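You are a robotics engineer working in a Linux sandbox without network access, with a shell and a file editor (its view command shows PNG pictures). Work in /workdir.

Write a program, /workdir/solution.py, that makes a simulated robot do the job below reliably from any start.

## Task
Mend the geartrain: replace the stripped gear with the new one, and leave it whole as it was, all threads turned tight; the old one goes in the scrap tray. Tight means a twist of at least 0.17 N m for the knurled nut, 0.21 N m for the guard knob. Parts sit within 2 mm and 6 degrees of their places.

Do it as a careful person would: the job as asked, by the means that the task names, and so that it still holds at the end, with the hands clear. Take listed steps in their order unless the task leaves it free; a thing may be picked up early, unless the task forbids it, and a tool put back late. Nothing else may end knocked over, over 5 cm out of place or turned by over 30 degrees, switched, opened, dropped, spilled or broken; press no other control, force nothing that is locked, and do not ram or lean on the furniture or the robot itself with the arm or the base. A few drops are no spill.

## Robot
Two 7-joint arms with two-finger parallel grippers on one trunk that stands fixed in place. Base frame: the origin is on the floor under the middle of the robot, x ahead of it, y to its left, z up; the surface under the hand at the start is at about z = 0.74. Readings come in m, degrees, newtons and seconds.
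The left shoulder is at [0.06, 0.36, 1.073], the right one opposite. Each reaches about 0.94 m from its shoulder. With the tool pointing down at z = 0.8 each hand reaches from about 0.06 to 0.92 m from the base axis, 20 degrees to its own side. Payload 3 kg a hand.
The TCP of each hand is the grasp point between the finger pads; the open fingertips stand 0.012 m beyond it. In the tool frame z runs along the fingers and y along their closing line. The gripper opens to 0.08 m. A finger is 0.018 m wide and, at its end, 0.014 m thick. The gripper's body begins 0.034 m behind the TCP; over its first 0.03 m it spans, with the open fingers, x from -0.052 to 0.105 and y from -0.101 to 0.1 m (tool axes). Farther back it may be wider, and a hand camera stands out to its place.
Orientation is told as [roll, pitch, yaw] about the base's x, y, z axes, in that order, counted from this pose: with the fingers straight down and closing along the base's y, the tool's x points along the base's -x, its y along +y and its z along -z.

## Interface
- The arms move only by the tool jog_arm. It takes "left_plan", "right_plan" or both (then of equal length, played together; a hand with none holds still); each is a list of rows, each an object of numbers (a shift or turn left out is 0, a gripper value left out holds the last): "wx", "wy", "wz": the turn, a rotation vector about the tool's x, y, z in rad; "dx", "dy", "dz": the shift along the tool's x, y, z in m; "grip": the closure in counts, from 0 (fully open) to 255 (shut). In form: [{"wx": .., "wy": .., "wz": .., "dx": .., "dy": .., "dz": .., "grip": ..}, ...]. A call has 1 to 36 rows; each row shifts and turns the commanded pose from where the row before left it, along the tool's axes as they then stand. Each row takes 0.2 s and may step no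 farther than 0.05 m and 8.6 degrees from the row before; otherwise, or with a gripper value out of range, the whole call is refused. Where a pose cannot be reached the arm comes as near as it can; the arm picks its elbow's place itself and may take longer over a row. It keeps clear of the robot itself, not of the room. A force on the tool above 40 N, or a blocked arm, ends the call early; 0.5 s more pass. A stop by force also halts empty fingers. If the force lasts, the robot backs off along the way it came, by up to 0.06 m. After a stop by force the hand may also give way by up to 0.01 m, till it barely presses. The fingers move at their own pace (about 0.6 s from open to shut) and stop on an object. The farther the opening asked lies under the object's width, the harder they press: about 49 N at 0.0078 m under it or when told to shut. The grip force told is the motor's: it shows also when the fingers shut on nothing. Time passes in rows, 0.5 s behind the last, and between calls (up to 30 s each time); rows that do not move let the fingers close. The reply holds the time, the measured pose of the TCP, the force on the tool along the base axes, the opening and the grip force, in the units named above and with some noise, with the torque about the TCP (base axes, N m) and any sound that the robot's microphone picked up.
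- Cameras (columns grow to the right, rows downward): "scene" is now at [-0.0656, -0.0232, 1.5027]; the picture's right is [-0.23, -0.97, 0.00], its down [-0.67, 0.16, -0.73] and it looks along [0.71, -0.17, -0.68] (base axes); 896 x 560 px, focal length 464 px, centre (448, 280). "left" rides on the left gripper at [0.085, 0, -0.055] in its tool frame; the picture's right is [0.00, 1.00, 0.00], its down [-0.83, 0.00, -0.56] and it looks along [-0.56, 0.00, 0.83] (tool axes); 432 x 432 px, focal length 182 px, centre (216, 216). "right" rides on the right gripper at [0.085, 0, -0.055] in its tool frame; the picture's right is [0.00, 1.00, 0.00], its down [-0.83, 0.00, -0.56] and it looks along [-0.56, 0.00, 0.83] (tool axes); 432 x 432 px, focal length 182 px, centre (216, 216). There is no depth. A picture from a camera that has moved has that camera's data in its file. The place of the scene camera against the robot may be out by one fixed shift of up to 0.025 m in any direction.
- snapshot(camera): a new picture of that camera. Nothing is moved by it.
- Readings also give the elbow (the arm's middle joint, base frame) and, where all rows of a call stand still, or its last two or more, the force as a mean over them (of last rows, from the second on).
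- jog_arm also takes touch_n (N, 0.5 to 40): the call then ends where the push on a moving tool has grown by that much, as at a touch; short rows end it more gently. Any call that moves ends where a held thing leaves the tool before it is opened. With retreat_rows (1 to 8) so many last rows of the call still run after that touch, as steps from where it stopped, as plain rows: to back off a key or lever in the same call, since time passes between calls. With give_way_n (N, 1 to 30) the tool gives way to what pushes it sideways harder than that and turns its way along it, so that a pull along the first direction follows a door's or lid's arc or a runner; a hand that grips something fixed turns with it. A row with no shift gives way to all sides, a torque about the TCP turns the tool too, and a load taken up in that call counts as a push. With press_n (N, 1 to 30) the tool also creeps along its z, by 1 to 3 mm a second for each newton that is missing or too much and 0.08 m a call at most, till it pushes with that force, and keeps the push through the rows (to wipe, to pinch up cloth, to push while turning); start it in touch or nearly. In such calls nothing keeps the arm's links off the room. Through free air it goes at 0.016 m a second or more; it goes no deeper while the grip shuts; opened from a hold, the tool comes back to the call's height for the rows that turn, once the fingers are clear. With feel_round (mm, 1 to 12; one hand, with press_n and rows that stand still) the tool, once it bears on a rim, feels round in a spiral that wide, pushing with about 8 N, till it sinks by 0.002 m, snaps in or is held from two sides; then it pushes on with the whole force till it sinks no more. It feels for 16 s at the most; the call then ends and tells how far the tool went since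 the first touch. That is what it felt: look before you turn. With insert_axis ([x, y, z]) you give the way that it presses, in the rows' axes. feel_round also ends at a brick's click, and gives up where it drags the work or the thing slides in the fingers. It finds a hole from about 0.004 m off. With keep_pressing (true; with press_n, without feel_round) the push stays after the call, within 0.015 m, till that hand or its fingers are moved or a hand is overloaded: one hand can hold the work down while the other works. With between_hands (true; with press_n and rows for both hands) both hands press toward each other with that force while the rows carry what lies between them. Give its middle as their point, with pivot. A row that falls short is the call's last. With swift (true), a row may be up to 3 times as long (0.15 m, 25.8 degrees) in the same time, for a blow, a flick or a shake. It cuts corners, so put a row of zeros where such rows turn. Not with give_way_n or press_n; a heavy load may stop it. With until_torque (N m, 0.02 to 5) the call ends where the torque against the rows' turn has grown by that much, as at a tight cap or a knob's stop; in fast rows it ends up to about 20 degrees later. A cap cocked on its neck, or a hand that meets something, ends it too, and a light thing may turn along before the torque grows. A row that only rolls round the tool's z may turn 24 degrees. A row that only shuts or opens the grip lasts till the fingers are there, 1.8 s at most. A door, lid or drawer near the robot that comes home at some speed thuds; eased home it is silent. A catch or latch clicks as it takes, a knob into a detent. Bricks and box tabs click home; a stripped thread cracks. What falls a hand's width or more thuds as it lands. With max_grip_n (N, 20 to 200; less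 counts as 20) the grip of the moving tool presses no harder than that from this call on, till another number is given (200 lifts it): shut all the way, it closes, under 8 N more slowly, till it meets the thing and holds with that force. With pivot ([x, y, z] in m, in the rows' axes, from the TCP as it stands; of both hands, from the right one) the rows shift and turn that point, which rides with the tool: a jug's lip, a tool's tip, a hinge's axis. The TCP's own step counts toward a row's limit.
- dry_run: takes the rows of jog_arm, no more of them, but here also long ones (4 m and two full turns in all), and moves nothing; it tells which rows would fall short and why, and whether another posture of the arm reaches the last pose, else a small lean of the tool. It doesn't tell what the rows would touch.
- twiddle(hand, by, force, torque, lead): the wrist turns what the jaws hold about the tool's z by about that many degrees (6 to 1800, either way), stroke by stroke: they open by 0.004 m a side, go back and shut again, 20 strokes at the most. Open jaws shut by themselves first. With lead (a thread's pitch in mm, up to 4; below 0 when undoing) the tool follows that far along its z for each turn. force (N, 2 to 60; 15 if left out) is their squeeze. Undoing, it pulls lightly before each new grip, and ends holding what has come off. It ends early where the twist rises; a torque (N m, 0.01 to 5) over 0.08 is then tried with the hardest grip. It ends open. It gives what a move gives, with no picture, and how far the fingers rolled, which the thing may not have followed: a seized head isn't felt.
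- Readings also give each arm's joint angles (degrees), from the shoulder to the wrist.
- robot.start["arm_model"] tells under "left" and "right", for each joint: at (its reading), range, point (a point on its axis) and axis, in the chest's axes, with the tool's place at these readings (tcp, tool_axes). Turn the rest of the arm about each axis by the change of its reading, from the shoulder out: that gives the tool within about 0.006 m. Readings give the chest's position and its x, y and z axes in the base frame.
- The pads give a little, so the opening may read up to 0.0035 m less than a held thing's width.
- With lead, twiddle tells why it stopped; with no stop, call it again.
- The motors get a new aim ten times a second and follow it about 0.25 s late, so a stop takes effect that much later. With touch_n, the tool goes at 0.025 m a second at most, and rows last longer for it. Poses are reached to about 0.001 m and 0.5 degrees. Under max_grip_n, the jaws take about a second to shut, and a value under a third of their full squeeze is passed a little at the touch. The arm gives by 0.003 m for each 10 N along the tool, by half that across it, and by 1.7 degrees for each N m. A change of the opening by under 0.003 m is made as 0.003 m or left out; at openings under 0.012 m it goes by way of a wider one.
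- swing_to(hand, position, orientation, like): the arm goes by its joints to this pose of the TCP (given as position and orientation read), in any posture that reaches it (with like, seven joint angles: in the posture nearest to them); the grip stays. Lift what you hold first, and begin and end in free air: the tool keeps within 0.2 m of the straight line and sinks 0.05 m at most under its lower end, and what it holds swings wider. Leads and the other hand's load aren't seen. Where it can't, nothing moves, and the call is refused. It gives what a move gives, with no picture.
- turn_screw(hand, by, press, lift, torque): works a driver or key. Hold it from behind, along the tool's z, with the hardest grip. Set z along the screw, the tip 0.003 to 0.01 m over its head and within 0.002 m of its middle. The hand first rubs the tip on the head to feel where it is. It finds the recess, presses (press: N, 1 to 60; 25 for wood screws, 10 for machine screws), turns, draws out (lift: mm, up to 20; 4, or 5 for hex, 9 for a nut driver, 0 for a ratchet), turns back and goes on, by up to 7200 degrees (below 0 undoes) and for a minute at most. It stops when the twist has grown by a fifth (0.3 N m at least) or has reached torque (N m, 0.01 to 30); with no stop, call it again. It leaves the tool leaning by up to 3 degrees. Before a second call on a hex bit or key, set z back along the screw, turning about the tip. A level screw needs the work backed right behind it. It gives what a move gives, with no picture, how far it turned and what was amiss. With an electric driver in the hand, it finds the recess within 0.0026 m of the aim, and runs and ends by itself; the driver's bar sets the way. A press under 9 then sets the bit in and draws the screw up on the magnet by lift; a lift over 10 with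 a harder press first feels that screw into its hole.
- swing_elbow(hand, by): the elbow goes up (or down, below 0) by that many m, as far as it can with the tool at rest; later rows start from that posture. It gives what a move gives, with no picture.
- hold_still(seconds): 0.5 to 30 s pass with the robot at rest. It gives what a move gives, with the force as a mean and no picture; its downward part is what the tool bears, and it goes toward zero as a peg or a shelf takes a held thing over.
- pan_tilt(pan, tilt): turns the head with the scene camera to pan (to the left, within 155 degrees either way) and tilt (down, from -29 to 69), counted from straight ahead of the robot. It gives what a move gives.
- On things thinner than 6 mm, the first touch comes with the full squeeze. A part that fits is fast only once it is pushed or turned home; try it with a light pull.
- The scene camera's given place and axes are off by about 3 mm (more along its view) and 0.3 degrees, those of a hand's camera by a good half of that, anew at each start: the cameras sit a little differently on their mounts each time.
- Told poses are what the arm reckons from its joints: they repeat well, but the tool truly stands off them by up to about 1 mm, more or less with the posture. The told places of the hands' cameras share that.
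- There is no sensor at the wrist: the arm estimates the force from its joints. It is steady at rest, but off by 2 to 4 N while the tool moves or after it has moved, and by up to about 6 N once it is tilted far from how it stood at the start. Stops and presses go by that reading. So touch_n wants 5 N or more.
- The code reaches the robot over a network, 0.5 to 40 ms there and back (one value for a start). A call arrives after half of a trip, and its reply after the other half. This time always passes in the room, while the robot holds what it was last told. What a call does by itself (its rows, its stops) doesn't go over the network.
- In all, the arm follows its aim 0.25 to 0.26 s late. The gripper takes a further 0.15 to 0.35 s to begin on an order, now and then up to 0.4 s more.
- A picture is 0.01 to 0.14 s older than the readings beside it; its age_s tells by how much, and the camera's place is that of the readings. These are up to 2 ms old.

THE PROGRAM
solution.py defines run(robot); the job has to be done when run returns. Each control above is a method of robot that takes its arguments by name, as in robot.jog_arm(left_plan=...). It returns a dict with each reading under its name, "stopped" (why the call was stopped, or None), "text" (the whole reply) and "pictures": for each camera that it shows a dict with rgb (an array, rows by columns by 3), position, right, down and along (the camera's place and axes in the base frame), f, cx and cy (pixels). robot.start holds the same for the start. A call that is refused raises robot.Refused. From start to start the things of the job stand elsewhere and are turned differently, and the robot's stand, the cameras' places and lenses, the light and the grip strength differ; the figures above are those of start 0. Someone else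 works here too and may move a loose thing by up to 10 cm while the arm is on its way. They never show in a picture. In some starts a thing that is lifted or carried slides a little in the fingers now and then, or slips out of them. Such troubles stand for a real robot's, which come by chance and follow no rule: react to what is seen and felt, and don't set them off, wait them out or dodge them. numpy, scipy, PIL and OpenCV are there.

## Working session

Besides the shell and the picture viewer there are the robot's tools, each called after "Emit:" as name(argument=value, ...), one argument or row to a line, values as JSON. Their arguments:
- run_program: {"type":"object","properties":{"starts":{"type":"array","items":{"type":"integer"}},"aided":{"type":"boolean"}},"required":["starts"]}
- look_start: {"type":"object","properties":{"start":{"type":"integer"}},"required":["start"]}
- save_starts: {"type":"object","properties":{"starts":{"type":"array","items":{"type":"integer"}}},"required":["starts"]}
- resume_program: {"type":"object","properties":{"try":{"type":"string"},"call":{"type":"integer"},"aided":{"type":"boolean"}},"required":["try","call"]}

Start 0 reads:
time: 0.0
left_position: [0.6728, 0.1158, 1.1035]
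left_orientation: [0.0, 0.0, 0.0]
left_wrist_force: [0.0, 0.0, 0.0]
left_ft_torque: [0.0, 0.0, 0.0]
left_gripper_width: 0.08
left_grip_force: 0.1
left_joint angles: [19.6, 18.9, 2.5, 88.3, -0.8, 72.8, 22.2]
left_elbow: [0.2289, 0.2961, 1.3451]
right_position: [0.5724, -0.3929, 1.0645]
right_orientation: [0.0, 0.0, 0.0]
right_wrist_force: [0.0, 0.0, 0.0]
right_ft_torque: [0.0, 0.0, 0.0]
right_gripper_width: 0.08
right_grip_force: 0.0
right_joint angles: [-4.6, -5.4, 1.0, 125.9, 0.1, 59.5, -3.7]
right_elbow: [0.1129, -0.363, 1.395]
chest position: [0.0, 0.0002, 1.073]
chest axes: [[1.0, 0.0, 0.0], [0.0, 1.0, 0.0], [0.0, 0.0, 1.0]]
head pan, tilt: [-13.2, 43.1]
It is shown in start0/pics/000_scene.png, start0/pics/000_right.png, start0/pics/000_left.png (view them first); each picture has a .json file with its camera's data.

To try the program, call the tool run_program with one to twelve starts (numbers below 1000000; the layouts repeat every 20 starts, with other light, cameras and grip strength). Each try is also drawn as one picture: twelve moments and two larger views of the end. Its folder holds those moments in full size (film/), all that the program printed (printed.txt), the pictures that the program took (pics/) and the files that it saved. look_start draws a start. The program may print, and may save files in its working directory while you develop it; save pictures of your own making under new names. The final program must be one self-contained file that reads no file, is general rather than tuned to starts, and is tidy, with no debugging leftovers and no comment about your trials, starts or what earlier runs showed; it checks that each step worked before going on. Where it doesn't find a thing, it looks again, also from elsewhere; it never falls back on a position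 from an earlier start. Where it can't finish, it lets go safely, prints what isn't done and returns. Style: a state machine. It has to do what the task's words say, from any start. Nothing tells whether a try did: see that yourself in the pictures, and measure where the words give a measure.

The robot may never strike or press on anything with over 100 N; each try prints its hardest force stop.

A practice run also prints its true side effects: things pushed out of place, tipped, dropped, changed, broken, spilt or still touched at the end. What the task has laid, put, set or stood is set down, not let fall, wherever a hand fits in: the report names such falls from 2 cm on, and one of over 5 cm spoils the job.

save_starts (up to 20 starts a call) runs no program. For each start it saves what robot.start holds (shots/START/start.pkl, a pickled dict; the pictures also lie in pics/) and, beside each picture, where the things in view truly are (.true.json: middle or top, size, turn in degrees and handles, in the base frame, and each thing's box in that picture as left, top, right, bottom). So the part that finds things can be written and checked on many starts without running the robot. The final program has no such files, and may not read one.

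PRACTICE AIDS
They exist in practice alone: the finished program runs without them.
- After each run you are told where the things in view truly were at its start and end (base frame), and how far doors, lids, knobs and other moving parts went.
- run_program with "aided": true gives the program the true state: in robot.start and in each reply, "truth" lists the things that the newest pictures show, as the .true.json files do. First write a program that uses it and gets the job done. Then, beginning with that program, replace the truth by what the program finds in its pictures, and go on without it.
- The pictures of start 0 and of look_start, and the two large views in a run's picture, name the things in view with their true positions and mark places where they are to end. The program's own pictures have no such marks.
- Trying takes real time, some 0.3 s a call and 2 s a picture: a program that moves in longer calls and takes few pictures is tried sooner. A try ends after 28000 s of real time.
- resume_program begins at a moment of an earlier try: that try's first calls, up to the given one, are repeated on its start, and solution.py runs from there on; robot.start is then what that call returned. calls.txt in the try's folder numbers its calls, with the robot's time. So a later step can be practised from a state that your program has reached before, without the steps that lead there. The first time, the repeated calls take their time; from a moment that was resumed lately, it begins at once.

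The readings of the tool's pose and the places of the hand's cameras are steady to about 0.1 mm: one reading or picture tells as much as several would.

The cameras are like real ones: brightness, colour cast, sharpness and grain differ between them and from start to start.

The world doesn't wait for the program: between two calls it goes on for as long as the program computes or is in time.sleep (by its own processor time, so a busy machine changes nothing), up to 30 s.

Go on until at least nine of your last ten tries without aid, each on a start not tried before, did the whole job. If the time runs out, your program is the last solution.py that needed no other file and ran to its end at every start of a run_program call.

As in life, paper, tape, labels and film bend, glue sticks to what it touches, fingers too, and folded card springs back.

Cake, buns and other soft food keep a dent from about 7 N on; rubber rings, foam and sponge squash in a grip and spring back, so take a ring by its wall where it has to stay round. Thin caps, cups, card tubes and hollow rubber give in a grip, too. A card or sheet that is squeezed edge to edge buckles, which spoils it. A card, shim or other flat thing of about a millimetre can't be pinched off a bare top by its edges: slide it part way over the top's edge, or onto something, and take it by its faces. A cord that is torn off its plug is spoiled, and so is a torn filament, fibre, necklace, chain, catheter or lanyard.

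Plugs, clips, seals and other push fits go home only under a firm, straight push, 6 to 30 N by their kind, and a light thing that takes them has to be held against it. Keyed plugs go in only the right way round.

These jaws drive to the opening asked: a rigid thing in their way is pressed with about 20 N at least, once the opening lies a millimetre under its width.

```bash
cd /workdir && ls -laR . | head -50 && cat start0/pics/*.json && nproc && free -g && python3 -c "import numpy, scipy, cv2, PIL; print(numpy.__version__, scipy.__version__, cv2.__version__, PIL.__version__)"; python3 --version
```

```text
.:
total 16
drwxr-xr-x  4 agent agent 4096 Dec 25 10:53 .
drwxr-xr-x 22 root  root  4096 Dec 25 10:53 ..
drwxr-xr-x  2 agent agent 4096 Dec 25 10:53 pics
drwxr-xr-x  3 agent agent 4096 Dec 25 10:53 start0

./pics:
total 8
drwxr-xr-x 2 agent agent 4096 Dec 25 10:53 .
drwxr-xr-x 4 agent agent 4096 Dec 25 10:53 ..

./start0:
total 12
drwxr-xr-x 3 agent agent 4096 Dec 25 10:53 .
drwxr-xr-x 4 agent agent 4096 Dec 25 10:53 ..
drwxr-xr-x 2 agent agent 4096 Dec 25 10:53 pics

./start0/pics:
total 1260
drwxr-xr-x 2 agent agent   4096 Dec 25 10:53 .
drwxr-xr-x 3 agent agent   4096 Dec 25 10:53 ..
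-rw-r--r-- 1 agent agent    196 Jan  1  1970 000_left.json
-rw-r--r-- 1 agent agent 251482 Jan  1  1970 000_left.png
-rw-r--r-- 1 agent agent    197 Jan  1  1970 000_right.json
-rw-r--r-- 1 agent agent 228684 Jan  1  1970 000_right.png
-rw-r--r-- 1 agent agent    201 Jan  1  1970 000_scene.json
-rw-r--r-- 1 agent agent 786218 Jan  1  1970 000_scene.png
{"position": [0.5879, 0.1152, 1.1577], "right": [0.0006, 1.0, -0.0016], "down": [0.8266, 0.0004, 0.5627], "along": [0.5627, -0.0016, -0.8266], "f": 182.1, "cx": 216.0, "cy": 216.0, "age_s": 0.043}{"position": [0.4882, -0.3928, 1.1207], "right": [0.0005, 1.0, -0.0016], "down": [0.8265, 0.0005, 0.5629], "along": [0.5629, -0.0017, -0.8265], "f": 182.1, "cx": 216.0, "cy": 216.0, "age_s": 0.052}{"position": [-0.0656, -0.0232, 1.5027], "right": [-0.2289, -0.9734, 0.0], "down": [-0.6654, 0.1565, -0.7299], "along": [0.7105, -0.1671, -0.6836], "f": 463.7, "cx": 448.0, "cy": 280.0, "age_s": 0.053}2
               total        used        free      shared  buff/cache   available
Mem:               3           0           3           0           0           3
Swap:              0           0           0
2.3.5 1.16.1 4.12.0 12.3.0
Python 3.13.15
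```

View /workdir/start0/pics/000_scene.png

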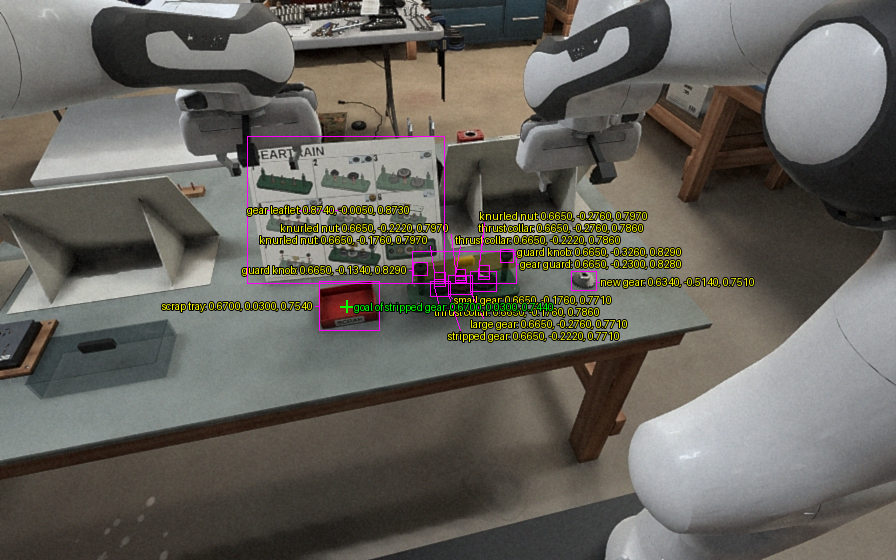

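View /workdir/start0/pics/000_right.png

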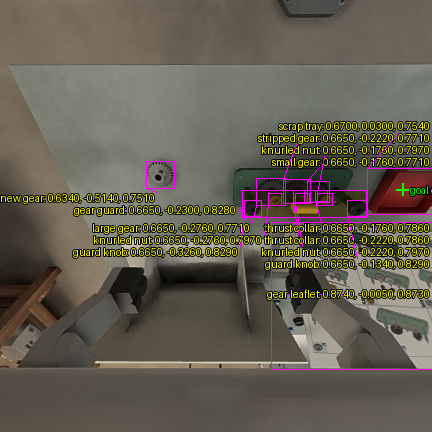

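View /workdir/start0/pics/000_left.png

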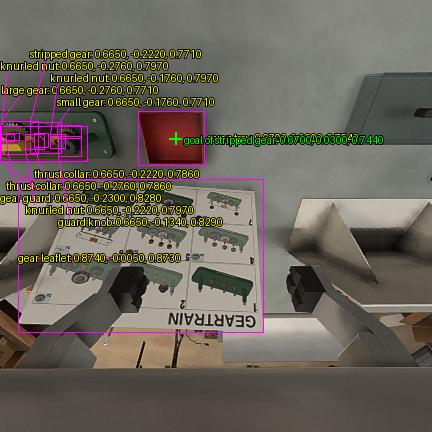

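Emit:
save_starts(
  starts=[0,1,2,3,4,5,6,7,8,9,10,11,12,13,14,15,16,17,18,19],
)

```text
shots/0: start.pkl, pics/000_scene.true.json, pics/000_right.true.json, pics/000_left.true.json
shots/1: start.pkl, pics/000_scene.true.json, pics/000_right.true.json, pics/000_left.true.json
shots/2: start.pkl, pics/000_scene.true.json, pics/000_right.true.json, pics/000_left.true.json
shots/3: start.pkl, pics/000_scene.true.json, pics/000_right.true.json, pics/000_left.true.json
shots/4: start.pkl, pics/000_scene.true.json, pics/000_right.true.json, pics/000_left.true.json
shots/5: start.pkl, pics/000_scene.true.json, pics/000_right.true.json, pics/000_left.true.json
shots/6: start.pkl, pics/000_scene.true.json, pics/000_right.true.json, pics/000_left.true.json
shots/7: start.pkl, pics/000_scene.true.json, pics/000_right.true.json, pics/000_left.true.json
shots/8: start.pkl, pics/000_scene.true.json, pics/000_right.true.json, pics/000_left.true.json
shots/9: start.pkl, pics/000_scene.true.json, pics/000_right.true.json, pics/000_left.true.json
shots/10: start.pkl, pics/000_scene.true.json, pics/000_right.true.json, pics/000_left.true.json
shots/11: start.pkl, pics/000_scene.true.json, pics/000_right.true.json, pics/000_left.true.json
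shots/12: start.pkl, pics/000_scene.true.json, pics/000_right.true.json, pics/000_left.true.json
shots/13: start.pkl, pics/000_scene.true.json, pics/000_right.true.json, pics/000_left.true.json
shots/14: start.pkl, pics/000_scene.true.json, pics/000_right.true.json, pics/000_left.true.json
shots/15: start.pkl, pics/000_scene.true.json, pics/000_right.true.json, pics/000_left.true.json
shots/16: start.pkl, pics/000_scene.true.json, pics/000_right.true.json, pics/000_left.true.json
shots/17: start.pkl, pics/000_scene.true.json, pics/000_right.true.json, pics/000_left.true.json
shots/18: start.pkl, pics/000_scene.true.json, pics/000_right.true.json, pics/000_left.true.json
shots/19: start.pkl, pics/000_scene.true.json, pics/000_right.true.json, pics/000_left.true.json
```

```bash
cd /workdir && ls -R shots/0 && cat shots/0/pics/000_scene.true.json && python3 -c "
import pickle,numpy as np
s=pickle.load(open('shots/0/start.pkl','rb'))
for k,v in s.items():
    if k=='pictures':
        for c,p in v.items(): print(c,{a:(b if a!='rgb' else b.shape) for a,b in p.items()})
    else: print(k,repr(v))
"
```

```text
shots/0:
pics
start.pkl

shots/0/pics:
000_left.json
000_left.png
000_left.true.json
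000_right.json
000_right.png
000_right.true.json
000_scene.json
000_scene.png
000_scene.true.json
{"time_s": 0.0, "things": [{"name": "small gear", "centre": [0.665, -0.176, 0.771], "size": [0.044, 0.044, 0.022], "yaw": -90.0, "tilt": 0, "foot_top_z": [0.76, 0.782], "box": [430, 281, 450, 296]}, {"name": "thrust collar", "centre": [0.665, -0.176, 0.786], "size": [0.024, 0.024, 0.008], "yaw": -90.0, "tilt": 0, "foot_top_z": [0.782, 0.79], "box": [434, 279, 445, 286]}, {"name": "new gear", "centre": [0.634, -0.514, 0.751], "size": [0.056, 0.056, 0.022], "yaw": -119.0, "tilt": 0, "foot_top_z": [0.74, 0.762], "box": [571, 271, 596, 290]}, {"name": "thrust collar", "centre": [0.665, -0.222, 0.786], "size": [0.024, 0.024, 0.008], "yaw": -90.0, "tilt": 0, "foot_top_z": [0.782, 0.79], "box": [455, 276, 466, 282]}, {"name": "large gear", "centre": [0.665, -0.276, 0.771], "size": [0.06, 0.06, 0.022], "yaw": -90.0, "tilt": 0, "foot_top_z": [0.76, 0.782], "box": [470, 271, 496, 291]}, {"name": "thrust collar", "centre": [0.665, -0.276, 0.786], "size": [0.024, 0.024, 0.008], "yaw": -90.0, "tilt": 0, "foot_top_z": [0.782, 0.79], "box": [478, 271, 489, 279]}, {"name": "gear guard", "centre": [0.665, -0.23, 0.828], "size": [0.226, 0.058, 0.027], "yaw": -90.0, "tilt": 0, "foot_top_z": [0.815, 0.842], "box": [412, 251, 516, 283]}, {"name": "knurled nut", "centre": [0.665, -0.176, 0.797], "size": [0.023, 0.023, 0.013], "yaw": -90.0, "tilt": 0, "foot_top_z": [0.79, 0.803], "box": [434, 272, 445, 283]}, {"name": "knurled nut", "centre": [0.665, -0.222, 0.797], "size": [0.023, 0.023, 0.013], "yaw": -90.0, "tilt": 0, "foot_top_z": [0.79, 0.803], "box": [455, 269, 465, 280]}, {"name": "knurled nut", "centre": [0.665, -0.276, 0.797], "size": [0.023, 0.023, 0.013], "yaw": -90.0, "tilt": 0, "foot_top_z":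 [0.79, 0.803], "box": [479, 265, 489, 276]}, {"name": "guard knob", "centre": [0.665, -0.134, 0.829], "size": [0.03, 0.03, 0.019], "yaw": -90.0, "tilt": 0, "foot_top_z": [0.82, 0.839], "box": [413, 262, 427, 275]}, {"name": "guard knob", "centre": [0.665, -0.326, 0.829], "size": [0.03, 0.03, 0.019], "yaw": -90.0, "tilt": 0, "foot_top_z": [0.82, 0.839], "box": [500, 249, 513, 262]}, {"name": "stripped gear", "centre": [0.665, -0.222, 0.771], "size": [0.056, 0.055, 0.022], "yaw": -90.0, "tilt": 0, "foot_top_z": [0.76, 0.782], "box": [448, 275, 472, 294]}, {"name": "scrap tray", "top": [0.67, 0.03, 0.744], "size": [0.11, 0.09], "yaw": -90.0}, {"name": "gear leaflet", "centre": [0.874, -0.005, 0.873], "size": [0.42, 0.193, 0.265], "yaw": -95.0, "tilt": 0, "foot_top_z": [0.74, 1.005], "box": [247, 136, 444, 283]}, {"name": "scrap tray", "centre": [0.67, 0.03, 0.754], "size": [0.12, 0.1, 0.028], "yaw": -90.0, "tilt": 0, "foot_top_z": [0.74, 0.768], "box": [319, 281, 379, 330]}]}stopped None
text 'time: 0.0\nleft_position: [0.6728, 0.1158, 1.1035]\nleft_orientation: [0.0, 0.0, 0.0]\nleft_wrist_force: [0.0, 0.0, 0.0]\nleft_ft_torque: [0.0, 0.0, 0.0]\nleft_gripper_width: 0.08\nleft_grip_force: 0.1\nleft_joint angles: [19.6, 18.9, 2.5, 88.3, -0.8, 72.8, 22.2]\nleft_elbow: [0.2289, 0.2961, 1.3451]\nright_position: [0.5724, -0.3929, 1.0645]\nright_orientation: [0.0, 0.0, 0.0]\nright_wrist_force: [0.0, 0.0, 0.0]\nright_ft_torque: [0.0, 0.0, 0.0]\nright_gripper_width: 0.08\nright_grip_force: 0.0\nright_joint angles: [-4.6, -5.4, 1.0, 125.9, 0.1, 59.5, -3.7]\nright_elbow: [0.1129, -0.363, 1.395]\nchest position: [0.0, 0.0002, 1.073]\nchest axes: [[1.0, 0.0, 0.0], [0.0, 1.0, 0.0], [0.0, 0.0, 1.0]]\nhead pan, tilt: [-13.2, 43.1]'
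time 0.0
left_position [0.6728, 0.1158, 1.1035]
left_orientation [0.0, 0.0, 0.0]
left_wrist_force [0.0, 0.0, 0.0]
left_ft_torque [0.0, 0.0, 0.0]
left_gripper_width 0.08
left_grip_force 0.1
left_joint angles [19.6, 18.9, 2.5, 88.3, -0.8, 72.8, 22.2]
left_elbow [0.2289, 0.2961, 1.3451]
right_position [0.5724, -0.3929, 1.0645]
right_orientation [0.0, 0.0, 0.0]
right_wrist_force [0.0, 0.0, 0.0]
right_ft_torque [0.0, 0.0, 0.0]
right_gripper_width 0.08
right_grip_force 0.0
right_joint angles [-4.6, -5.4, 1.0, 125.9, 0.1, 59.5, -3.7]
right_elbow [0.1129, -0.363, 1.395]
chest position [0.0, 0.0002, 1.073]
chest axes [[1.0, 0.0, 0.0], [0.0, 1.0, 0.0], [0.0, 0.0, 1.0]]
head pan, tilt [-13.2, 43.1]
scene {'position': array([-0.0656, -0.0232,  1.5027]), 'right': array([-0.2289, -0.9734,  0.    ]), 'down': array([-0.6654,  0.1565, -0.7299]), 'along': array([ 0.7105, -0.1671, -0.6836]), 'f': 463.7, 'cx': 448.0, 'cy': 280.0, 'age_s': 0.053, 'rgb': (560, 896, 3)}
right {'position': array([ 0.4882, -0.3928,  1.1207]), 'right': array([ 5.0e-04,  1.0e+00, -1.6e-03]), 'down': array([8.265e-01, 5.000e-04, 5.629e-01]), 'along': array([ 0.5629, -0.0017, -0.8265]), 'f': 182.1, 'cx': 216.0, 'cy': 216.0, 'age_s': 0.052, 'rgb': (432, 432, 3)}
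left {'position': array([0.5879, 0.1152, 1.1577]), 'right': array([ 6.0e-04,  1.0e+00, -1.6e-03]), 'down': array([8.266e-01, 4.000e-04, 5.627e-01]), 'along': array([ 0.5627, -0.0016, -0.8266]), 'f': 182.1, 'cx': 216.0, 'cy': 216.0, 'age_s': 0.043, 'rgb': (432, 432, 3)}
arm_model {'left': {'at': [19.63, 18.93, 2.49, 88.3, -0.84, 72.78, 22.22], 'range': [[-164.0, 164.0], [-99.0, 99.0], [-164.0, 164.0], [6.0, 174.0], [-164.0, 164.0], [-33.0, 179.0], [-209.0, 119.0]], 'point': [[0.06, 0.36, 0.0], [0.06, 0.36, 0.0], [0.1565, 0.3256, 0.2989], [0.2288, 0.296, 0.2722], [0.5913, 0.1491, 0.2374], [0.5913, 0.1491, 0.2374], [0.6728, 0.1158, 0.1304]], 'axis': [[0.0, 0.0, -1.0], [0.336, 0.9419, 0.0], [-0.3055, 0.109, -0.9459], [0.3743, 0.9272, -0.0141], [-0.8842, 0.3615, 0.2959], [0.3784, 0.9256, 0.0], [-0.0002, 0.0001, 1.0]], 'slides': [False, False, False, False, False, False, False], 'tcp': [0.6728, 0.1158, 0.0304], 'tool_axes': [[-1.0, 0.0003, -0.0002], [0.0003, 1.0, -0.0001], [0.0002, -0.0001, -1.0]]}, 'right': {'at': [-4.64, -5.37, 0.96, 125.85, 0.1, 59.5, -3.72], 'range': [[-164.0, 164.0], [-99.0, 99.0], [-164.0, 164.0], [6.0, 174.0], [-164.0, 164.0], [-33.0, 179.0], [-209.0, 119.0]], 'point': [[0.06, -0.36, 0.0], [0.06, -0.36, 0.0], [0.0305, -0.3576, 0.3146], [0.1125, -0.3629, 0.3223], [0.4845, -0.387, 0.1986], [0.4845, -0.387, 0.1986], [0.5723, -0.3927, 0.0916]], 'axis': [[0.0, 0.0, 1.0], [0.0808, 0.9967, 0.0], [-0.0932, 0.0076, 0.9956], [0.0642, 0.9979, -0.0016], [0.8599, -0.0561, -0.5073], [0.0651, 0.9979, 0.0], [0.0002, 0.0, -1.0]], 'slides': [False, False, False, False, False, False, False], 'tcp': [0.5723, -0.3928, -0.0084], 'tool_axes': [[-1.0, 0.0002, -0.0002], [0.0002, 1.0, 0.0], [0.0002, 0.0, -1.0]]}}
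```

View /workdir/shots/0/pics/000_scene.png

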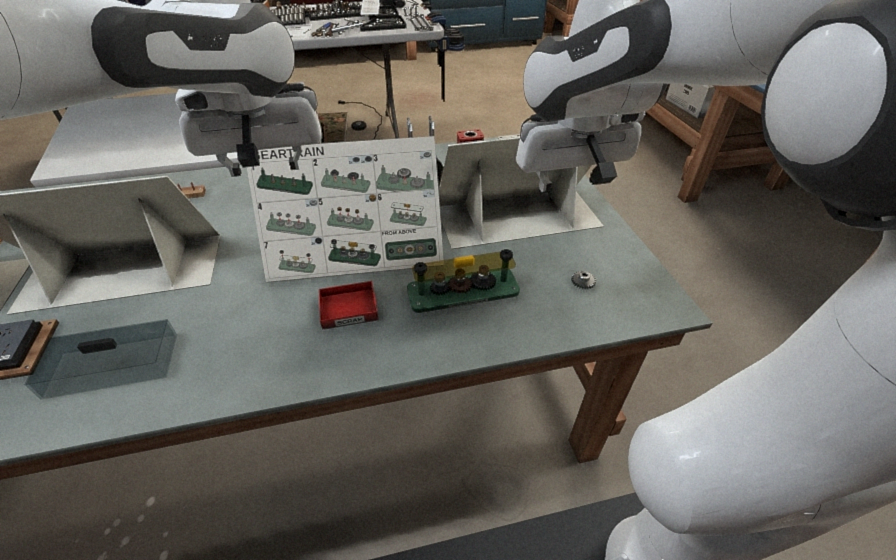

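```bash
cd /workdir && python3 -c "
import json,pickle,numpy as np
for i in range(20):
    s=pickle.load(open(f'shots/{i}/start.pkl','rb'))
    T={}
    for c in ['scene','right','left']:
        for t in json.load(open(f'shots/{i}/pics/000_{c}.true.json'))['things']:
            T[(t['name'],tuple(t.get('centre',t.get('top'))))]=t
    print('== start',i,s['left_position'],s['left_orientation'],s['right_position'],s['right_orientation'],s['head pan, tilt'],s['chest position'], [round(s['pictures'][c]['f']) for c in ['scene','left','right']])
    for k,t in sorted(T.items()):
        if t['name'] in('thrust collar',) or 'top' in t: continue
        print('   ',t['name'],t['centre'],t['size'],t['yaw'],t['foot_top_z'])
"
```

```text
== start 0 [0.6728, 0.1158, 1.1035] [0.0, 0.0, 0.0] [0.5724, -0.3929, 1.0645] [0.0, 0.0, 0.0] [-13.2, 43.1] [0.0, 0.0002, 1.073] [464, 182, 182]
    gear guard [0.665, -0.23, 0.828] [0.226, 0.058, 0.027] -90.0 [0.815, 0.842]
    gear leaflet [0.874, -0.005, 0.873] [0.42, 0.193, 0.265] -95.0 [0.74, 1.005]
    guard knob [0.665, -0.326, 0.829] [0.03, 0.03, 0.019] -90.0 [0.82, 0.839]
    guard knob [0.665, -0.134, 0.829] [0.03, 0.03, 0.019] -90.0 [0.82, 0.839]
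    knurled nut [0.665, -0.276, 0.797] [0.023, 0.023, 0.013] -90.0 [0.79, 0.803]
    knurled nut [0.665, -0.222, 0.797] [0.023, 0.023, 0.013] -90.0 [0.79, 0.803]
    knurled nut [0.665, -0.176, 0.797] [0.023, 0.023, 0.013] -90.0 [0.79, 0.803]
    large gear [0.665, -0.276, 0.771] [0.06, 0.06, 0.022] -90.0 [0.76, 0.782]
    new gear [0.634, -0.514, 0.751] [0.056, 0.056, 0.022] -119.0 [0.74, 0.762]
    scrap tray [0.67, 0.03, 0.754] [0.12, 0.1, 0.028] -90.0 [0.74, 0.768]
    small gear [0.665, -0.176, 0.771] [0.044, 0.044, 0.022] -90.0 [0.76, 0.782]
    stripped gear [0.665, -0.222, 0.771] [0.056, 0.055, 0.022] -90.0 [0.76, 0.782]
== start 1 [0.5504, 0.2737, 1.0749] [0.0, 0.0, 0.0] [0.5086, -0.1524, 1.027] [0.0, 0.0, 0.2] [3.9, 46.5] [0.0001, 0.0002, 1.0729] [399, 182, 182]
    gear guard [0.615, -0.03, 0.828] [0.226, 0.058, 0.027] -90.0 [0.815, 0.842]
    gear leaflet [0.815, 0.288, 0.873] [0.42, 0.193, 0.265] -94.0 [0.74, 1.005]
    guard knob [0.615, -0.126, 0.829] [0.03, 0.03, 0.019] -90.0 [0.82, 0.839]
    guard knob [0.615, 0.066, 0.829] [0.03, 0.03, 0.019] -90.0 [0.82, 0.839]
    knurled nut [0.615, -0.076, 0.797] [0.023, 0.023, 0.013] -90.0 [0.79, 0.803]
    knurled nut [0.615, -0.022, 0.797] [0.023, 0.023, 0.013] -90.0 [0.79, 0.803]
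    knurled nut [0.615, 0.024, 0.797] [0.023, 0.023, 0.013] -90.0 [0.79, 0.803]
    large gear [0.615, -0.076, 0.771] [0.06, 0.06, 0.022] -90.0 [0.76, 0.782]
    new gear [0.619, -0.242, 0.751] [0.056, 0.056, 0.022] -174.0 [0.74, 0.762]
    scrap tray [0.62, 0.23, 0.754] [0.12, 0.1, 0.028] -90.0 [0.74, 0.768]
    small gear [0.615, 0.024, 0.771] [0.044, 0.044, 0.022] -90.0 [0.76, 0.782]
    stripped gear [0.615, -0.022, 0.771] [0.056, 0.055, 0.022] -90.0 [0.76, 0.782]
== start 2 [0.5966, 0.1443, 1.1252] [0.0, 0.0, 0.0] [0.4565, -0.2656, 1.0176] [0.0, 0.0, 0.0] [-10.0, 44.3] [0.0001, -0.0001, 1.0729] [358, 182, 182]
    gear guard [0.715, -0.18, 0.828] [0.226, 0.058, 0.027] -90.0 [0.815, 0.842]
    guard knob [0.715, -0.276, 0.829] [0.03, 0.03, 0.019] -90.0 [0.82, 0.839]
    guard knob [0.715, -0.084, 0.829] [0.03, 0.03, 0.019] -90.0 [0.82, 0.839]
    knurled nut [0.715, -0.226, 0.797] [0.023, 0.023, 0.013] -90.0 [0.79, 0.803]
    knurled nut [0.715, -0.172, 0.797] [0.023, 0.023, 0.013] -90.0 [0.79, 0.803]
    knurled nut [0.715, -0.126, 0.797] [0.023, 0.023, 0.013] -90.0 [0.79, 0.803]
    large gear [0.715, -0.226, 0.771] [0.06, 0.06, 0.022] -90.0 [0.76, 0.782]
    new gear [0.57, -0.159, 0.751] [0.056, 0.056, 0.022] 38.0 [0.74, 0.762]
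    scrap tray [0.72, 0.08, 0.754] [0.12, 0.1, 0.028] -90.0 [0.74, 0.768]
    small gear [0.715, -0.126, 0.771] [0.044, 0.044, 0.022] -90.0 [0.76, 0.782]
    stripped gear [0.715, -0.172, 0.771] [0.056, 0.055, 0.022] -90.0 [0.76, 0.782]
== start 3 [0.5959, 0.1785, 1.0392] [0.0, 0.0, 0.1] [0.5889, -0.3549, 1.0491] [0.0, 0.0, 0.0] [-10.7, 45.2] [-0.0001, 0.0, 1.0731] [452, 182, 182]
    gear guard [0.665, -0.08, 0.828] [0.226, 0.058, 0.027] -90.0 [0.815, 0.842]
    gear leaflet [0.934, 0.157, 0.873] [0.42, 0.193, 0.265] -94.0 [0.74, 1.005]
    guard knob [0.665, -0.176, 0.829] [0.03, 0.03, 0.019] -90.0 [0.82, 0.839]
    guard knob [0.665, 0.016, 0.829] [0.03, 0.03, 0.019] -90.0 [0.82, 0.839]
    knurled nut [0.665, -0.126, 0.797] [0.023, 0.023, 0.013] -90.0 [0.79, 0.803]
    knurled nut [0.665, -0.072, 0.797] [0.023, 0.023, 0.013] -90.0 [0.79, 0.803]
    knurled nut [0.665, -0.026, 0.797] [0.023, 0.023, 0.013] -90.0 [0.79, 0.803]
    large gear [0.665, -0.126, 0.771] [0.06, 0.06, 0.022] -90.0 [0.76, 0.782]
    new gear [0.581, -0.298, 0.751] [0.056, 0.056, 0.022] 25.0 [0.74, 0.762]
    scrap tray [0.708, 0.102, 0.754] [0.12, 0.1, 0.028] -179.0 [0.74, 0.768]
    small gear [0.665, -0.026, 0.771] [0.044, 0.044, 0.022] -90.0 [0.76, 0.782]
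    stripped gear [0.665, -0.072, 0.771] [0.056, 0.055, 0.022] -90.0 [0.76, 0.782]
== start 4 [0.6589, 0.1617, 1.0388] [0.0, 0.0, 0.0] [0.4212, -0.349, 1.0637] [0.0, 0.0, 0.0] [-7.4, 41.8] [-0.0, -0.0001, 1.0731] [390, 182, 182]
    gear guard [0.715, -0.18, 0.828] [0.226, 0.058, 0.027] -90.0 [0.815, 0.842]
    gear leaflet [0.977, 0.073, 0.873] [0.42, 0.193, 0.265] -73.0 [0.74, 1.005]
    guard knob [0.715, -0.276, 0.829] [0.03, 0.03, 0.019] -90.0 [0.82, 0.839]
    guard knob [0.715, -0.084, 0.829] [0.03, 0.03, 0.019] -90.0 [0.82, 0.839]
    knurled nut [0.715, -0.226, 0.797] [0.023, 0.023, 0.013] -90.0 [0.79, 0.803]
    knurled nut [0.715, -0.172, 0.797] [0.023, 0.023, 0.013] -90.0 [0.79, 0.803]
    knurled nut [0.715, -0.126, 0.797] [0.023, 0.023, 0.013] -90.0 [0.79, 0.803]
    large gear [0.715, -0.226, 0.771] [0.06, 0.06, 0.022] -90.0 [0.76, 0.782]
    new gear [0.767, -0.401, 0.751] [0.056, 0.056, 0.022] 152.0 [0.74, 0.762]
    scrap tray [0.72, 0.08, 0.754] [0.12, 0.1, 0.028] -90.0 [0.74, 0.768]
    small gear [0.715, -0.126, 0.771] [0.044, 0.044, 0.022] -90.0 [0.76, 0.782]
    stripped gear [0.715, -0.172, 0.771] [0.056, 0.055, 0.022] -90.0 [0.76, 0.782]
== start 5 [0.4077, 0.0506, 1.112] [0.0, 0.0, 0.0] [0.5298, -0.3984, 1.0723] [0.0, 0.0, 0.0] [-10.0, 42.0] [0.0001, 0.0002, 1.0729] [342, 182, 182]
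    gear guard [0.715, -0.18, 0.828] [0.226, 0.058, 0.027] -90.0 [0.815, 0.842]
    guard knob [0.715, -0.276, 0.829] [0.03, 0.03, 0.019] -90.0 [0.82, 0.839]
    guard knob [0.715, -0.084, 0.829] [0.03, 0.03, 0.019] -90.0 [0.82, 0.839]
    knurled nut [0.715, -0.226, 0.797] [0.023, 0.023, 0.013] -90.0 [0.79, 0.803]
    knurled nut [0.715, -0.172, 0.797] [0.023, 0.023, 0.013] -90.0 [0.79, 0.803]
    knurled nut [0.715, -0.126, 0.797] [0.023, 0.023, 0.013] -90.0 [0.79, 0.803]
    large gear [0.715, -0.226, 0.771] [0.06, 0.06, 0.022] -90.0 [0.76, 0.782]
    new gear [0.735, -0.359, 0.751] [0.056, 0.056, 0.022] -161.0 [0.74, 0.762]
    small gear [0.715, -0.126, 0.771] [0.044, 0.044, 0.022] -90.0 [0.76, 0.782]
    stripped gear [0.715, -0.172, 0.771] [0.056, 0.055, 0.022] -90.0 [0.76, 0.782]
== start 6 [0.5846, 0.1501, 1.0677] [0.0, 0.0, 0.0] [0.4977, -0.3975, 1.0751] [-0.1, 0.1, 0.2] [-1.4, 46.1] [0.0001, -0.0001, 1.073] [397, 182, 182]
    gear guard [0.665, -0.18, 0.828] [0.226, 0.058, 0.027] -90.0 [0.815, 0.842]
    guard knob [0.665, -0.276, 0.829] [0.03, 0.03, 0.019] -90.0 [0.82, 0.839]
    guard knob [0.665, -0.084, 0.829] [0.03, 0.03, 0.019] -90.0 [0.82, 0.839]
    knurled nut [0.665, -0.226, 0.797] [0.023, 0.023, 0.013] -90.0 [0.79, 0.803]
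    knurled nut [0.665, -0.172, 0.797] [0.023, 0.023, 0.013] -90.0 [0.79, 0.803]
    knurled nut [0.665, -0.126, 0.797] [0.023, 0.023, 0.013] -90.0 [0.79, 0.803]
    large gear [0.665, -0.226, 0.771] [0.06, 0.06, 0.022] -90.0 [0.76, 0.782]
    new gear [0.569, -0.229, 0.751] [0.056, 0.056, 0.022] 17.0 [0.74, 0.762]
    scrap tray [0.67, 0.08, 0.754] [0.12, 0.1, 0.028] -90.0 [0.74, 0.768]
    small gear [0.665, -0.126, 0.771] [0.044, 0.044, 0.022] -90.0 [0.76, 0.782]
    stripped gear [0.665, -0.172, 0.771] [0.056, 0.055, 0.022] -90.0 [0.76, 0.782]
== start 7 [0.5386, 0.1409, 1.0427] [0.1, 0.1, 0.0] [0.599, -0.335, 1.0663] [0.0, 0.0, 0.0] [-11.6, 44.5] [0.0, 0.0001, 1.0729] [385, 182, 182]
    gear guard [0.715, -0.13, 0.828] [0.226, 0.058, 0.027] -90.0 [0.815, 0.842]
    gear leaflet [0.91, 0.124, 0.873] [0.42, 0.193, 0.265] -97.0 [0.74, 1.005]
    guard knob [0.715, -0.226, 0.829] [0.03, 0.03, 0.019] -90.0 [0.82, 0.839]
    guard knob [0.715, -0.034, 0.829] [0.03, 0.03, 0.019] -90.0 [0.82, 0.839]
    knurled nut [0.715, -0.176, 0.797] [0.023, 0.023, 0.013] -90.0 [0.79, 0.803]
    knurled nut [0.715, -0.122, 0.797] [0.023, 0.023, 0.013] -90.0 [0.79, 0.803]
    knurled nut [0.715, -0.076, 0.797] [0.023, 0.023, 0.013] -90.0 [0.79, 0.803]
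    large gear [0.715, -0.176, 0.771] [0.06, 0.06, 0.022] -90.0 [0.76, 0.782]
    new gear [0.644, -0.327, 0.751] [0.056, 0.056, 0.022] -82.0 [0.74, 0.762]
    scrap tray [0.72, 0.13, 0.754] [0.12, 0.1, 0.028] -90.0 [0.74, 0.768]
    small gear [0.715, -0.076, 0.771] [0.044, 0.044, 0.022] -90.0 [0.76, 0.782]
    stripped gear [0.715, -0.122, 0.771] [0.056, 0.055, 0.022] -90.0 [0.76, 0.782]
== start 8 [0.5055, 0.1197, 1.1103] [0.0, -0.1, 0.0] [0.5257, -0.3522, 1.1153] [0.0, 0.0, 0.0] [-1.8, 43.1] [0.0, -0.0, 1.0729] [417, 182, 182]
    gear guard [0.715, -0.13, 0.828] [0.226, 0.058, 0.027] -90.0 [0.815, 0.842]
    guard knob [0.715, -0.226, 0.829] [0.03, 0.03, 0.019] -90.0 [0.82, 0.839]
    guard knob [0.715, -0.034, 0.829] [0.03, 0.03, 0.019] -90.0 [0.82, 0.839]
    knurled nut [0.715, -0.176, 0.797] [0.023, 0.023, 0.013] -90.0 [0.79, 0.803]
    knurled nut [0.715, -0.122, 0.797] [0.023, 0.023, 0.013] -90.0 [0.79, 0.803]
    knurled nut [0.715, -0.076, 0.797] [0.023, 0.023, 0.013] -90.0 [0.79, 0.803]
    large gear [0.715, -0.176, 0.771] [0.06, 0.06, 0.022] -90.0 [0.76, 0.782]
    new gear [0.669, -0.311, 0.751] [0.056, 0.056, 0.022] -36.0 [0.74, 0.762]
    scrap tray [0.72, 0.13, 0.754] [0.12, 0.1, 0.028] -90.0 [0.74, 0.768]
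    small gear [0.715, -0.076, 0.771] [0.044, 0.044, 0.022] -90.0 [0.76, 0.782]
    stripped gear [0.715, -0.122, 0.771] [0.056, 0.055, 0.022] -90.0 [0.76, 0.782]
== start 9 [0.6374, 0.1775, 1.1027] [0.0, 0.0, 0.0] [0.5267, -0.2678, 1.0827] [0.0, 0.0, 0.0] [-6.1, 43.4] [0.0001, -0.0001, 1.0732] [398, 182, 182]
    gear guard [0.715, -0.13, 0.828] [0.226, 0.058, 0.027] -90.0 [0.815, 0.842]
    gear leaflet [0.942, 0.151, 0.873] [0.42, 0.193, 0.265] -90.0 [0.74, 1.005]
    guard knob [0.715, -0.226, 0.829] [0.03, 0.03, 0.019] -90.0 [0.82, 0.839]
    guard knob [0.715, -0.034, 0.829] [0.03, 0.03, 0.019] -90.0 [0.82, 0.839]
    knurled nut [0.715, -0.176, 0.797] [0.023, 0.023, 0.013] -90.0 [0.79, 0.803]
    knurled nut [0.715, -0.122, 0.797] [0.023, 0.023, 0.013] -90.0 [0.79, 0.803]
    knurled nut [0.715, -0.076, 0.797] [0.023, 0.023, 0.013] -90.0 [0.79, 0.803]
    large gear [0.715, -0.176, 0.771] [0.06, 0.06, 0.022] -90.0 [0.76, 0.782]
    new gear [0.794, -0.277, 0.751] [0.056, 0.056, 0.022] 60.0 [0.74, 0.762]
    scrap tray [0.72, 0.13, 0.754] [0.12, 0.1, 0.028] -90.0 [0.74, 0.768]
    small gear [0.715, -0.076, 0.771] [0.044, 0.044, 0.022] -90.0 [0.76, 0.782]
    stripped gear [0.715, -0.122, 0.771] [0.056, 0.055, 0.022] -90.0 [0.76, 0.782]
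== start 10 [0.5173, 0.1184, 1.1249] [0.0, 0.0, 0.0] [0.5525, -0.2744, 1.0784] [0.0, -0.1, 0.0] [-13.4, 47.0] [0.0001, 0.0001, 1.073] [413, 182, 182]
    gear guard [0.665, -0.08, 0.828] [0.226, 0.058, 0.027] -90.0 [0.815, 0.842]
    guard knob [0.665, -0.176, 0.829] [0.03, 0.03, 0.019] -90.0 [0.82, 0.839]
    guard knob [0.665, 0.016, 0.829] [0.03, 0.03, 0.019] -90.0 [0.82, 0.839]
    knurled nut [0.665, -0.126, 0.797] [0.023, 0.023, 0.013] -90.0 [0.79, 0.803]
    knurled nut [0.665, -0.072, 0.797] [0.023, 0.023, 0.013] -90.0 [0.79, 0.803]
    knurled nut [0.665, -0.026, 0.797] [0.023, 0.023, 0.013] -90.0 [0.79, 0.803]
    large gear [0.665, -0.126, 0.771] [0.06, 0.06, 0.022] -90.0 [0.76, 0.782]
    new gear [0.682, -0.419, 0.751] [0.056, 0.056, 0.022] 48.0 [0.74, 0.762]
    scrap tray [0.632, 0.104, 0.754] [0.12, 0.1, 0.028] -1.0 [0.74, 0.768]
    small gear [0.665, -0.026, 0.771] [0.044, 0.044, 0.022] -90.0 [0.76, 0.782]
    stripped gear [0.665, -0.072, 0.771] [0.056, 0.055, 0.022] -90.0 [0.76, 0.782]
== start 11 [0.6282, 0.1863, 1.0423] [0.0, 0.0, 0.0] [0.6221, -0.2779, 1.0921] [0.0, 0.0, -0.1] [-7.9, 43.9] [0.0, 0.0001, 1.0731] [344, 182, 182]
    gear guard [0.665, -0.08, 0.828] [0.226, 0.058, 0.027] -90.0 [0.815, 0.842]
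    gear leaflet [0.948, 0.161, 0.873] [0.42, 0.193, 0.265] -77.0 [0.74, 1.005]
    guard knob [0.665, -0.176, 0.829] [0.03, 0.03, 0.019] -90.0 [0.82, 0.839]
    guard knob [0.665, 0.016, 0.829] [0.03, 0.03, 0.019] -90.0 [0.82, 0.839]
    knurled nut [0.665, -0.126, 0.797] [0.023, 0.023, 0.013] -90.0 [0.79, 0.803]
    knurled nut [0.665, -0.072, 0.797] [0.023, 0.023, 0.013] -90.0 [0.79, 0.803]
    knurled nut [0.665, -0.026, 0.797] [0.023, 0.023, 0.013] -90.0 [0.79, 0.803]
    large gear [0.665, -0.126, 0.771] [0.06, 0.06, 0.022] -90.0 [0.76, 0.782]
    new gear [0.746, -0.276, 0.751] [0.056, 0.056, 0.022] -142.0 [0.74, 0.762]
    scrap tray [0.696, 0.105, 0.754] [0.12, 0.1, 0.028] -172.0 [0.74, 0.768]
    small gear [0.665, -0.026, 0.771] [0.044, 0.044, 0.022] -90.0 [0.76, 0.782]
    stripped gear [0.665, -0.072, 0.771] [0.056, 0.055, 0.022] -90.0 [0.76, 0.782]
== start 12 [0.5819, 0.1157, 1.1191] [0.0, 0.0, 0.0] [0.5855, -0.2876, 1.023] [0.1, -0.1, 0.0] [-12.0, 44.7] [0.0001, -0.0001, 1.073] [369, 182, 182]
    gear guard [0.665, -0.13, 0.828] [0.226, 0.058, 0.027] -90.0 [0.815, 0.842]
    guard knob [0.665, -0.226, 0.829] [0.03, 0.03, 0.019] -90.0 [0.82, 0.839]
    guard knob [0.665, -0.034, 0.829] [0.03, 0.03, 0.019] -90.0 [0.82, 0.839]
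    knurled nut [0.665, -0.176, 0.797] [0.023, 0.023, 0.013] -90.0 [0.79, 0.803]
    knurled nut [0.665, -0.122, 0.797] [0.023, 0.023, 0.013] -90.0 [0.79, 0.803]
    knurled nut [0.665, -0.076, 0.797] [0.023, 0.023, 0.013] -90.0 [0.79, 0.803]
    large gear [0.665, -0.176, 0.771] [0.06, 0.06, 0.022] -90.0 [0.76, 0.782]
    new gear [0.572, -0.426, 0.751] [0.056, 0.056, 0.022] -3.0 [0.74, 0.762]
    pump leaflet [0.916, -0.35, 0.873] [0.42, 0.193, 0.265] 90.0 [0.74, 1.005]
    scrap tray [0.67, 0.13, 0.754] [0.12, 0.1, 0.028] -90.0 [0.74, 0.768]
    small gear [0.665, -0.076, 0.771] [0.044, 0.044, 0.022] -90.0 [0.76, 0.782]
    stripped gear [0.665, -0.122, 0.771] [0.056, 0.055, 0.022] -90.0 [0.76, 0.782]
== start 13 [0.5727, 0.2353, 1.0563] [0.0, 0.1, 0.0] [0.4968, -0.2187, 1.1265] [0.0, 0.0, -0.1] [-1.4, 42.1] [-0.0001, 0.0, 1.0731] [336, 182, 182]
    gear guard [0.715, -0.03, 0.828] [0.226, 0.058, 0.027] -90.0 [0.815, 0.842]
    gear leaflet [0.941, 0.205, 0.873] [0.42, 0.193, 0.265] -85.0 [0.74, 1.005]
    guard knob [0.715, -0.126, 0.829] [0.03, 0.03, 0.019] -90.0 [0.82, 0.839]
    guard knob [0.715, 0.066, 0.829] [0.03, 0.03, 0.019] -90.0 [0.82, 0.839]
    knurled nut [0.715, -0.076, 0.797] [0.023, 0.023, 0.013] -90.0 [0.79, 0.803]
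    knurled nut [0.715, -0.022, 0.797] [0.023, 0.023, 0.013] -90.0 [0.79, 0.803]
    knurled nut [0.715, 0.024, 0.797] [0.023, 0.023, 0.013] -90.0 [0.79, 0.803]
    large gear [0.715, -0.076, 0.771] [0.06, 0.06, 0.022] -90.0 [0.76, 0.782]
    new gear [0.752, -0.217, 0.751] [0.056, 0.056, 0.022] 116.0 [0.74, 0.762]
    scrap tray [0.71, 0.163, 0.754] [0.12, 0.1, 0.028] 24.0 [0.74, 0.768]
    small gear [0.715, 0.024, 0.771] [0.044, 0.044, 0.022] -90.0 [0.76, 0.782]
    stripped gear [0.715, -0.022, 0.771] [0.056, 0.055, 0.022] -90.0 [0.76, 0.782]
== start 14 [0.5874, 0.1121, 1.04] [0.0, 0.0, 0.0] [0.5319, -0.3491, 1.0982] [0.0, -0.1, 0.0] [-6.1, 45.8] [-0.0001, -0.0002, 1.0733] [430, 182, 182]
    gear guard [0.665, -0.23, 0.828] [0.226, 0.058, 0.027] -90.0 [0.815, 0.842]
    gear leaflet [0.893, 0.016, 0.873] [0.42, 0.193, 0.265] -90.0 [0.74, 1.005]
    guard knob [0.665, -0.326, 0.829] [0.03, 0.03, 0.019] -90.0 [0.82, 0.839]
    guard knob [0.665, -0.134, 0.829] [0.03, 0.03, 0.019] -90.0 [0.82, 0.839]
    knurled nut [0.665, -0.276, 0.797] [0.023, 0.023, 0.013] -90.0 [0.79, 0.803]
    knurled nut [0.665, -0.222, 0.797] [0.023, 0.023, 0.013] -90.0 [0.79, 0.803]
    knurled nut [0.665, -0.176, 0.797] [0.023, 0.023, 0.013] -90.0 [0.79, 0.803]
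    large gear [0.665, -0.276, 0.771] [0.06, 0.06, 0.022] -90.0 [0.76, 0.782]
    new gear [0.584, -0.361, 0.751] [0.056, 0.056, 0.022] -77.0 [0.74, 0.762]
    scrap tray [0.67, 0.03, 0.754] [0.12, 0.1, 0.028] -90.0 [0.74, 0.768]
    small gear [0.665, -0.176, 0.771] [0.044, 0.044, 0.022] -90.0 [0.76, 0.782]
    stripped gear [0.665, -0.222, 0.771] [0.056, 0.055, 0.022] -90.0 [0.76, 0.782]
== start 15 [0.5954, 0.1755, 1.1168] [0.0, 0.0, 0.0] [0.5544, -0.4011, 1.0605] [0.0, 0.1, 0.0] [-8.5, 43.0] [-0.0, 0.0001, 1.073] [455, 182, 182]
    gear guard [0.715, -0.13, 0.828] [0.226, 0.058, 0.027] -90.0 [0.815, 0.842]
    guard knob [0.715, -0.226, 0.829] [0.03, 0.03, 0.019] -90.0 [0.82, 0.839]
    guard knob [0.715, -0.034, 0.829] [0.03, 0.03, 0.019] -90.0 [0.82, 0.839]
    knurled nut [0.715, -0.176, 0.797] [0.023, 0.023, 0.013] -90.0 [0.79, 0.803]
    knurled nut [0.715, -0.122, 0.797] [0.023, 0.023, 0.013] -90.0 [0.79, 0.803]
    knurled nut [0.715, -0.076, 0.797] [0.023, 0.023, 0.013] -90.0 [0.79, 0.803]
    large gear [0.715, -0.176, 0.771] [0.06, 0.06, 0.022] -90.0 [0.76, 0.782]
    new gear [0.638, -0.291, 0.751] [0.056, 0.056, 0.022] 141.0 [0.74, 0.762]
    scrap tray [0.731, 0.063, 0.754] [0.12, 0.1, 0.028] -160.0 [0.74, 0.768]
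    small gear [0.715, -0.076, 0.771] [0.044, 0.044, 0.022] -90.0 [0.76, 0.782]
    stripped gear [0.715, -0.122, 0.771] [0.056, 0.055, 0.022] -90.0 [0.76, 0.782]
== start 16 [0.5698, 0.157, 1.0197] [0.0, 0.0, 0.0] [0.5638, -0.3792, 1.0398] [0.0, 0.0, 0.0] [-10.0, 43.8] [-0.0, -0.0, 1.0731] [377, 182, 182]
    gear guard [0.715, -0.13, 0.828] [0.226, 0.058, 0.027] -90.0 [0.815, 0.842]
    gear leaflet [0.951, 0.112, 0.873] [0.42, 0.193, 0.265] -95.0 [0.74, 1.005]
    guard knob [0.715, -0.226, 0.829] [0.03, 0.03, 0.019] -90.0 [0.82, 0.839]
    guard knob [0.715, -0.034, 0.829] [0.03, 0.03, 0.019] -90.0 [0.82, 0.839]
    knurled nut [0.715, -0.176, 0.797] [0.023, 0.023, 0.013] -90.0 [0.79, 0.803]
    knurled nut [0.715, -0.122, 0.797] [0.023, 0.023, 0.013] -90.0 [0.79, 0.803]
    knurled nut [0.715, -0.076, 0.797] [0.023, 0.023, 0.013] -90.0 [0.79, 0.803]
    large gear [0.715, -0.176, 0.771] [0.06, 0.06, 0.022] -90.0 [0.76, 0.782]
    new gear [0.719, -0.36, 0.751] [0.056, 0.056, 0.022] -103.0 [0.74, 0.762]
    scrap tray [0.72, 0.13, 0.754] [0.12, 0.1, 0.028] -90.0 [0.74, 0.768]
    small gear [0.715, -0.076, 0.771] [0.044, 0.044, 0.022] -90.0 [0.76, 0.782]
    stripped gear [0.715, -0.122, 0.771] [0.056, 0.055, 0.022] -90.0 [0.76, 0.782]
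== start 17 [0.5882, 0.1079, 1.0587] [0.0, 0.0, 0.0] [0.5837, -0.2705, 1.0568] [0.0, 0.0, 0.0] [-9.6, 43.6] [0.0, -0.0, 1.0731] [465, 182, 182]
    gear guard [0.715, -0.13, 0.828] [0.226, 0.058, 0.027] -90.0 [0.815, 0.842]
    gear leaflet [0.914, 0.191, 0.873] [0.42, 0.193, 0.265] -88.0 [0.74, 1.005]
    guard knob [0.715, -0.226, 0.829] [0.03, 0.03, 0.019] -90.0 [0.82, 0.839]
    guard knob [0.715, -0.034, 0.829] [0.03, 0.03, 0.019] -90.0 [0.82, 0.839]
    knurled nut [0.715, -0.176, 0.797] [0.023, 0.023, 0.013] -90.0 [0.79, 0.803]
    knurled nut [0.715, -0.122, 0.797] [0.023, 0.023, 0.013] -90.0 [0.79, 0.803]
    knurled nut [0.715, -0.076, 0.797] [0.023, 0.023, 0.013] -90.0 [0.79, 0.803]
    large gear [0.715, -0.176, 0.771] [0.06, 0.06, 0.022] -90.0 [0.76, 0.782]
    new gear [0.757, -0.347, 0.751] [0.056, 0.056, 0.022] -52.0 [0.74, 0.762]
    scrap tray [0.72, 0.13, 0.754] [0.12, 0.1, 0.028] -90.0 [0.74, 0.768]
    small gear [0.715, -0.076, 0.771] [0.044, 0.044, 0.022] -90.0 [0.76, 0.782]
    stripped gear [0.715, -0.122, 0.771] [0.056, 0.055, 0.022] -90.0 [0.76, 0.782]
== start 18 [0.4085, 0.0406, 1.0468] [0.0, 0.0, 0.0] [0.463, -0.3844, 1.0723] [0.0, -0.1, 0.1] [-8.7, 42.1] [0.0001, -0.0001, 1.073] [441, 182, 182]
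    gear guard [0.715, -0.23, 0.828] [0.226, 0.058, 0.027] -90.0 [0.815, 0.842]
    guard knob [0.715, -0.326, 0.829] [0.03, 0.03, 0.019] -90.0 [0.82, 0.839]
    guard knob [0.715, -0.134, 0.829] [0.03, 0.03, 0.019] -90.0 [0.82, 0.839]
    knurled nut [0.715, -0.276, 0.797] [0.023, 0.023, 0.013] -90.0 [0.79, 0.803]
    knurled nut [0.715, -0.222, 0.797] [0.023, 0.023, 0.013] -90.0 [0.79, 0.803]
    knurled nut [0.715, -0.176, 0.797] [0.023, 0.023, 0.013] -90.0 [0.79, 0.803]
    large gear [0.715, -0.276, 0.771] [0.06, 0.06, 0.022] -90.0 [0.76, 0.782]
    new gear [0.691, -0.444, 0.751] [0.056, 0.056, 0.022] 41.0 [0.74, 0.762]
    scrap tray [0.72, 0.03, 0.754] [0.12, 0.1, 0.028] -90.0 [0.74, 0.768]
    small gear [0.715, -0.176, 0.771] [0.044, 0.044, 0.022] -90.0 [0.76, 0.782]
    stripped gear [0.715, -0.222, 0.771] [0.056, 0.055, 0.022] -90.0 [0.76, 0.782]
== start 19 [0.6173, 0.1145, 1.0971] [0.0, 0.0, 0.0] [0.457, -0.281, 1.1034] [0.0, 0.0, 0.0] [-4.3, 43.4] [-0.0002, 0.0, 1.073] [460, 182, 182]
    gear guard [0.715, -0.13, 0.828] [0.226, 0.058, 0.027] -90.0 [0.815, 0.842]
    gear leaflet [0.97, 0.093, 0.873] [0.42, 0.193, 0.265] -87.0 [0.74, 1.005]
    guard knob [0.715, -0.226, 0.829] [0.03, 0.03, 0.019] -90.0 [0.82, 0.839]
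    guard knob [0.715, -0.034, 0.829] [0.03, 0.03, 0.019] -90.0 [0.82, 0.839]
    knurled nut [0.715, -0.176, 0.797] [0.023, 0.023, 0.013] -90.0 [0.79, 0.803]
    knurled nut [0.715, -0.122, 0.797] [0.023, 0.023, 0.013] -90.0 [0.79, 0.803]
    knurled nut [0.715, -0.076, 0.797] [0.023, 0.023, 0.013] -90.0 [0.79, 0.803]
    large gear [0.715, -0.176, 0.771] [0.06, 0.06, 0.022] -90.0 [0.76, 0.782]
    new gear [0.66, -0.336, 0.751] [0.056, 0.056, 0.022] 41.0 [0.74, 0.762]
    scrap tray [0.72, 0.13, 0.754] [0.12, 0.1, 0.028] -90.0 [0.74, 0.768]
    small gear [0.715, -0.076, 0.771] [0.044, 0.044, 0.022] -90.0 [0.76, 0.782]
    stripped gear [0.715, -0.122, 0.771] [0.056, 0.055, 0.022] -90.0 [0.76, 0.782]
```

```bash
cd /workdir && mkdir -p view && python3 -c "
from PIL import Image
for k in range(0,20,4):
    M=Image.new('RGB',(896*2,560*2))
    for j in range(4):
        M.paste(Image.open(f'shots/{k+j}/pics/000_scene.png'),((j%2)*896,(j//2)*560))
    M.save(f'view/sc{k}.png')
"
```

```text
(no output)
```

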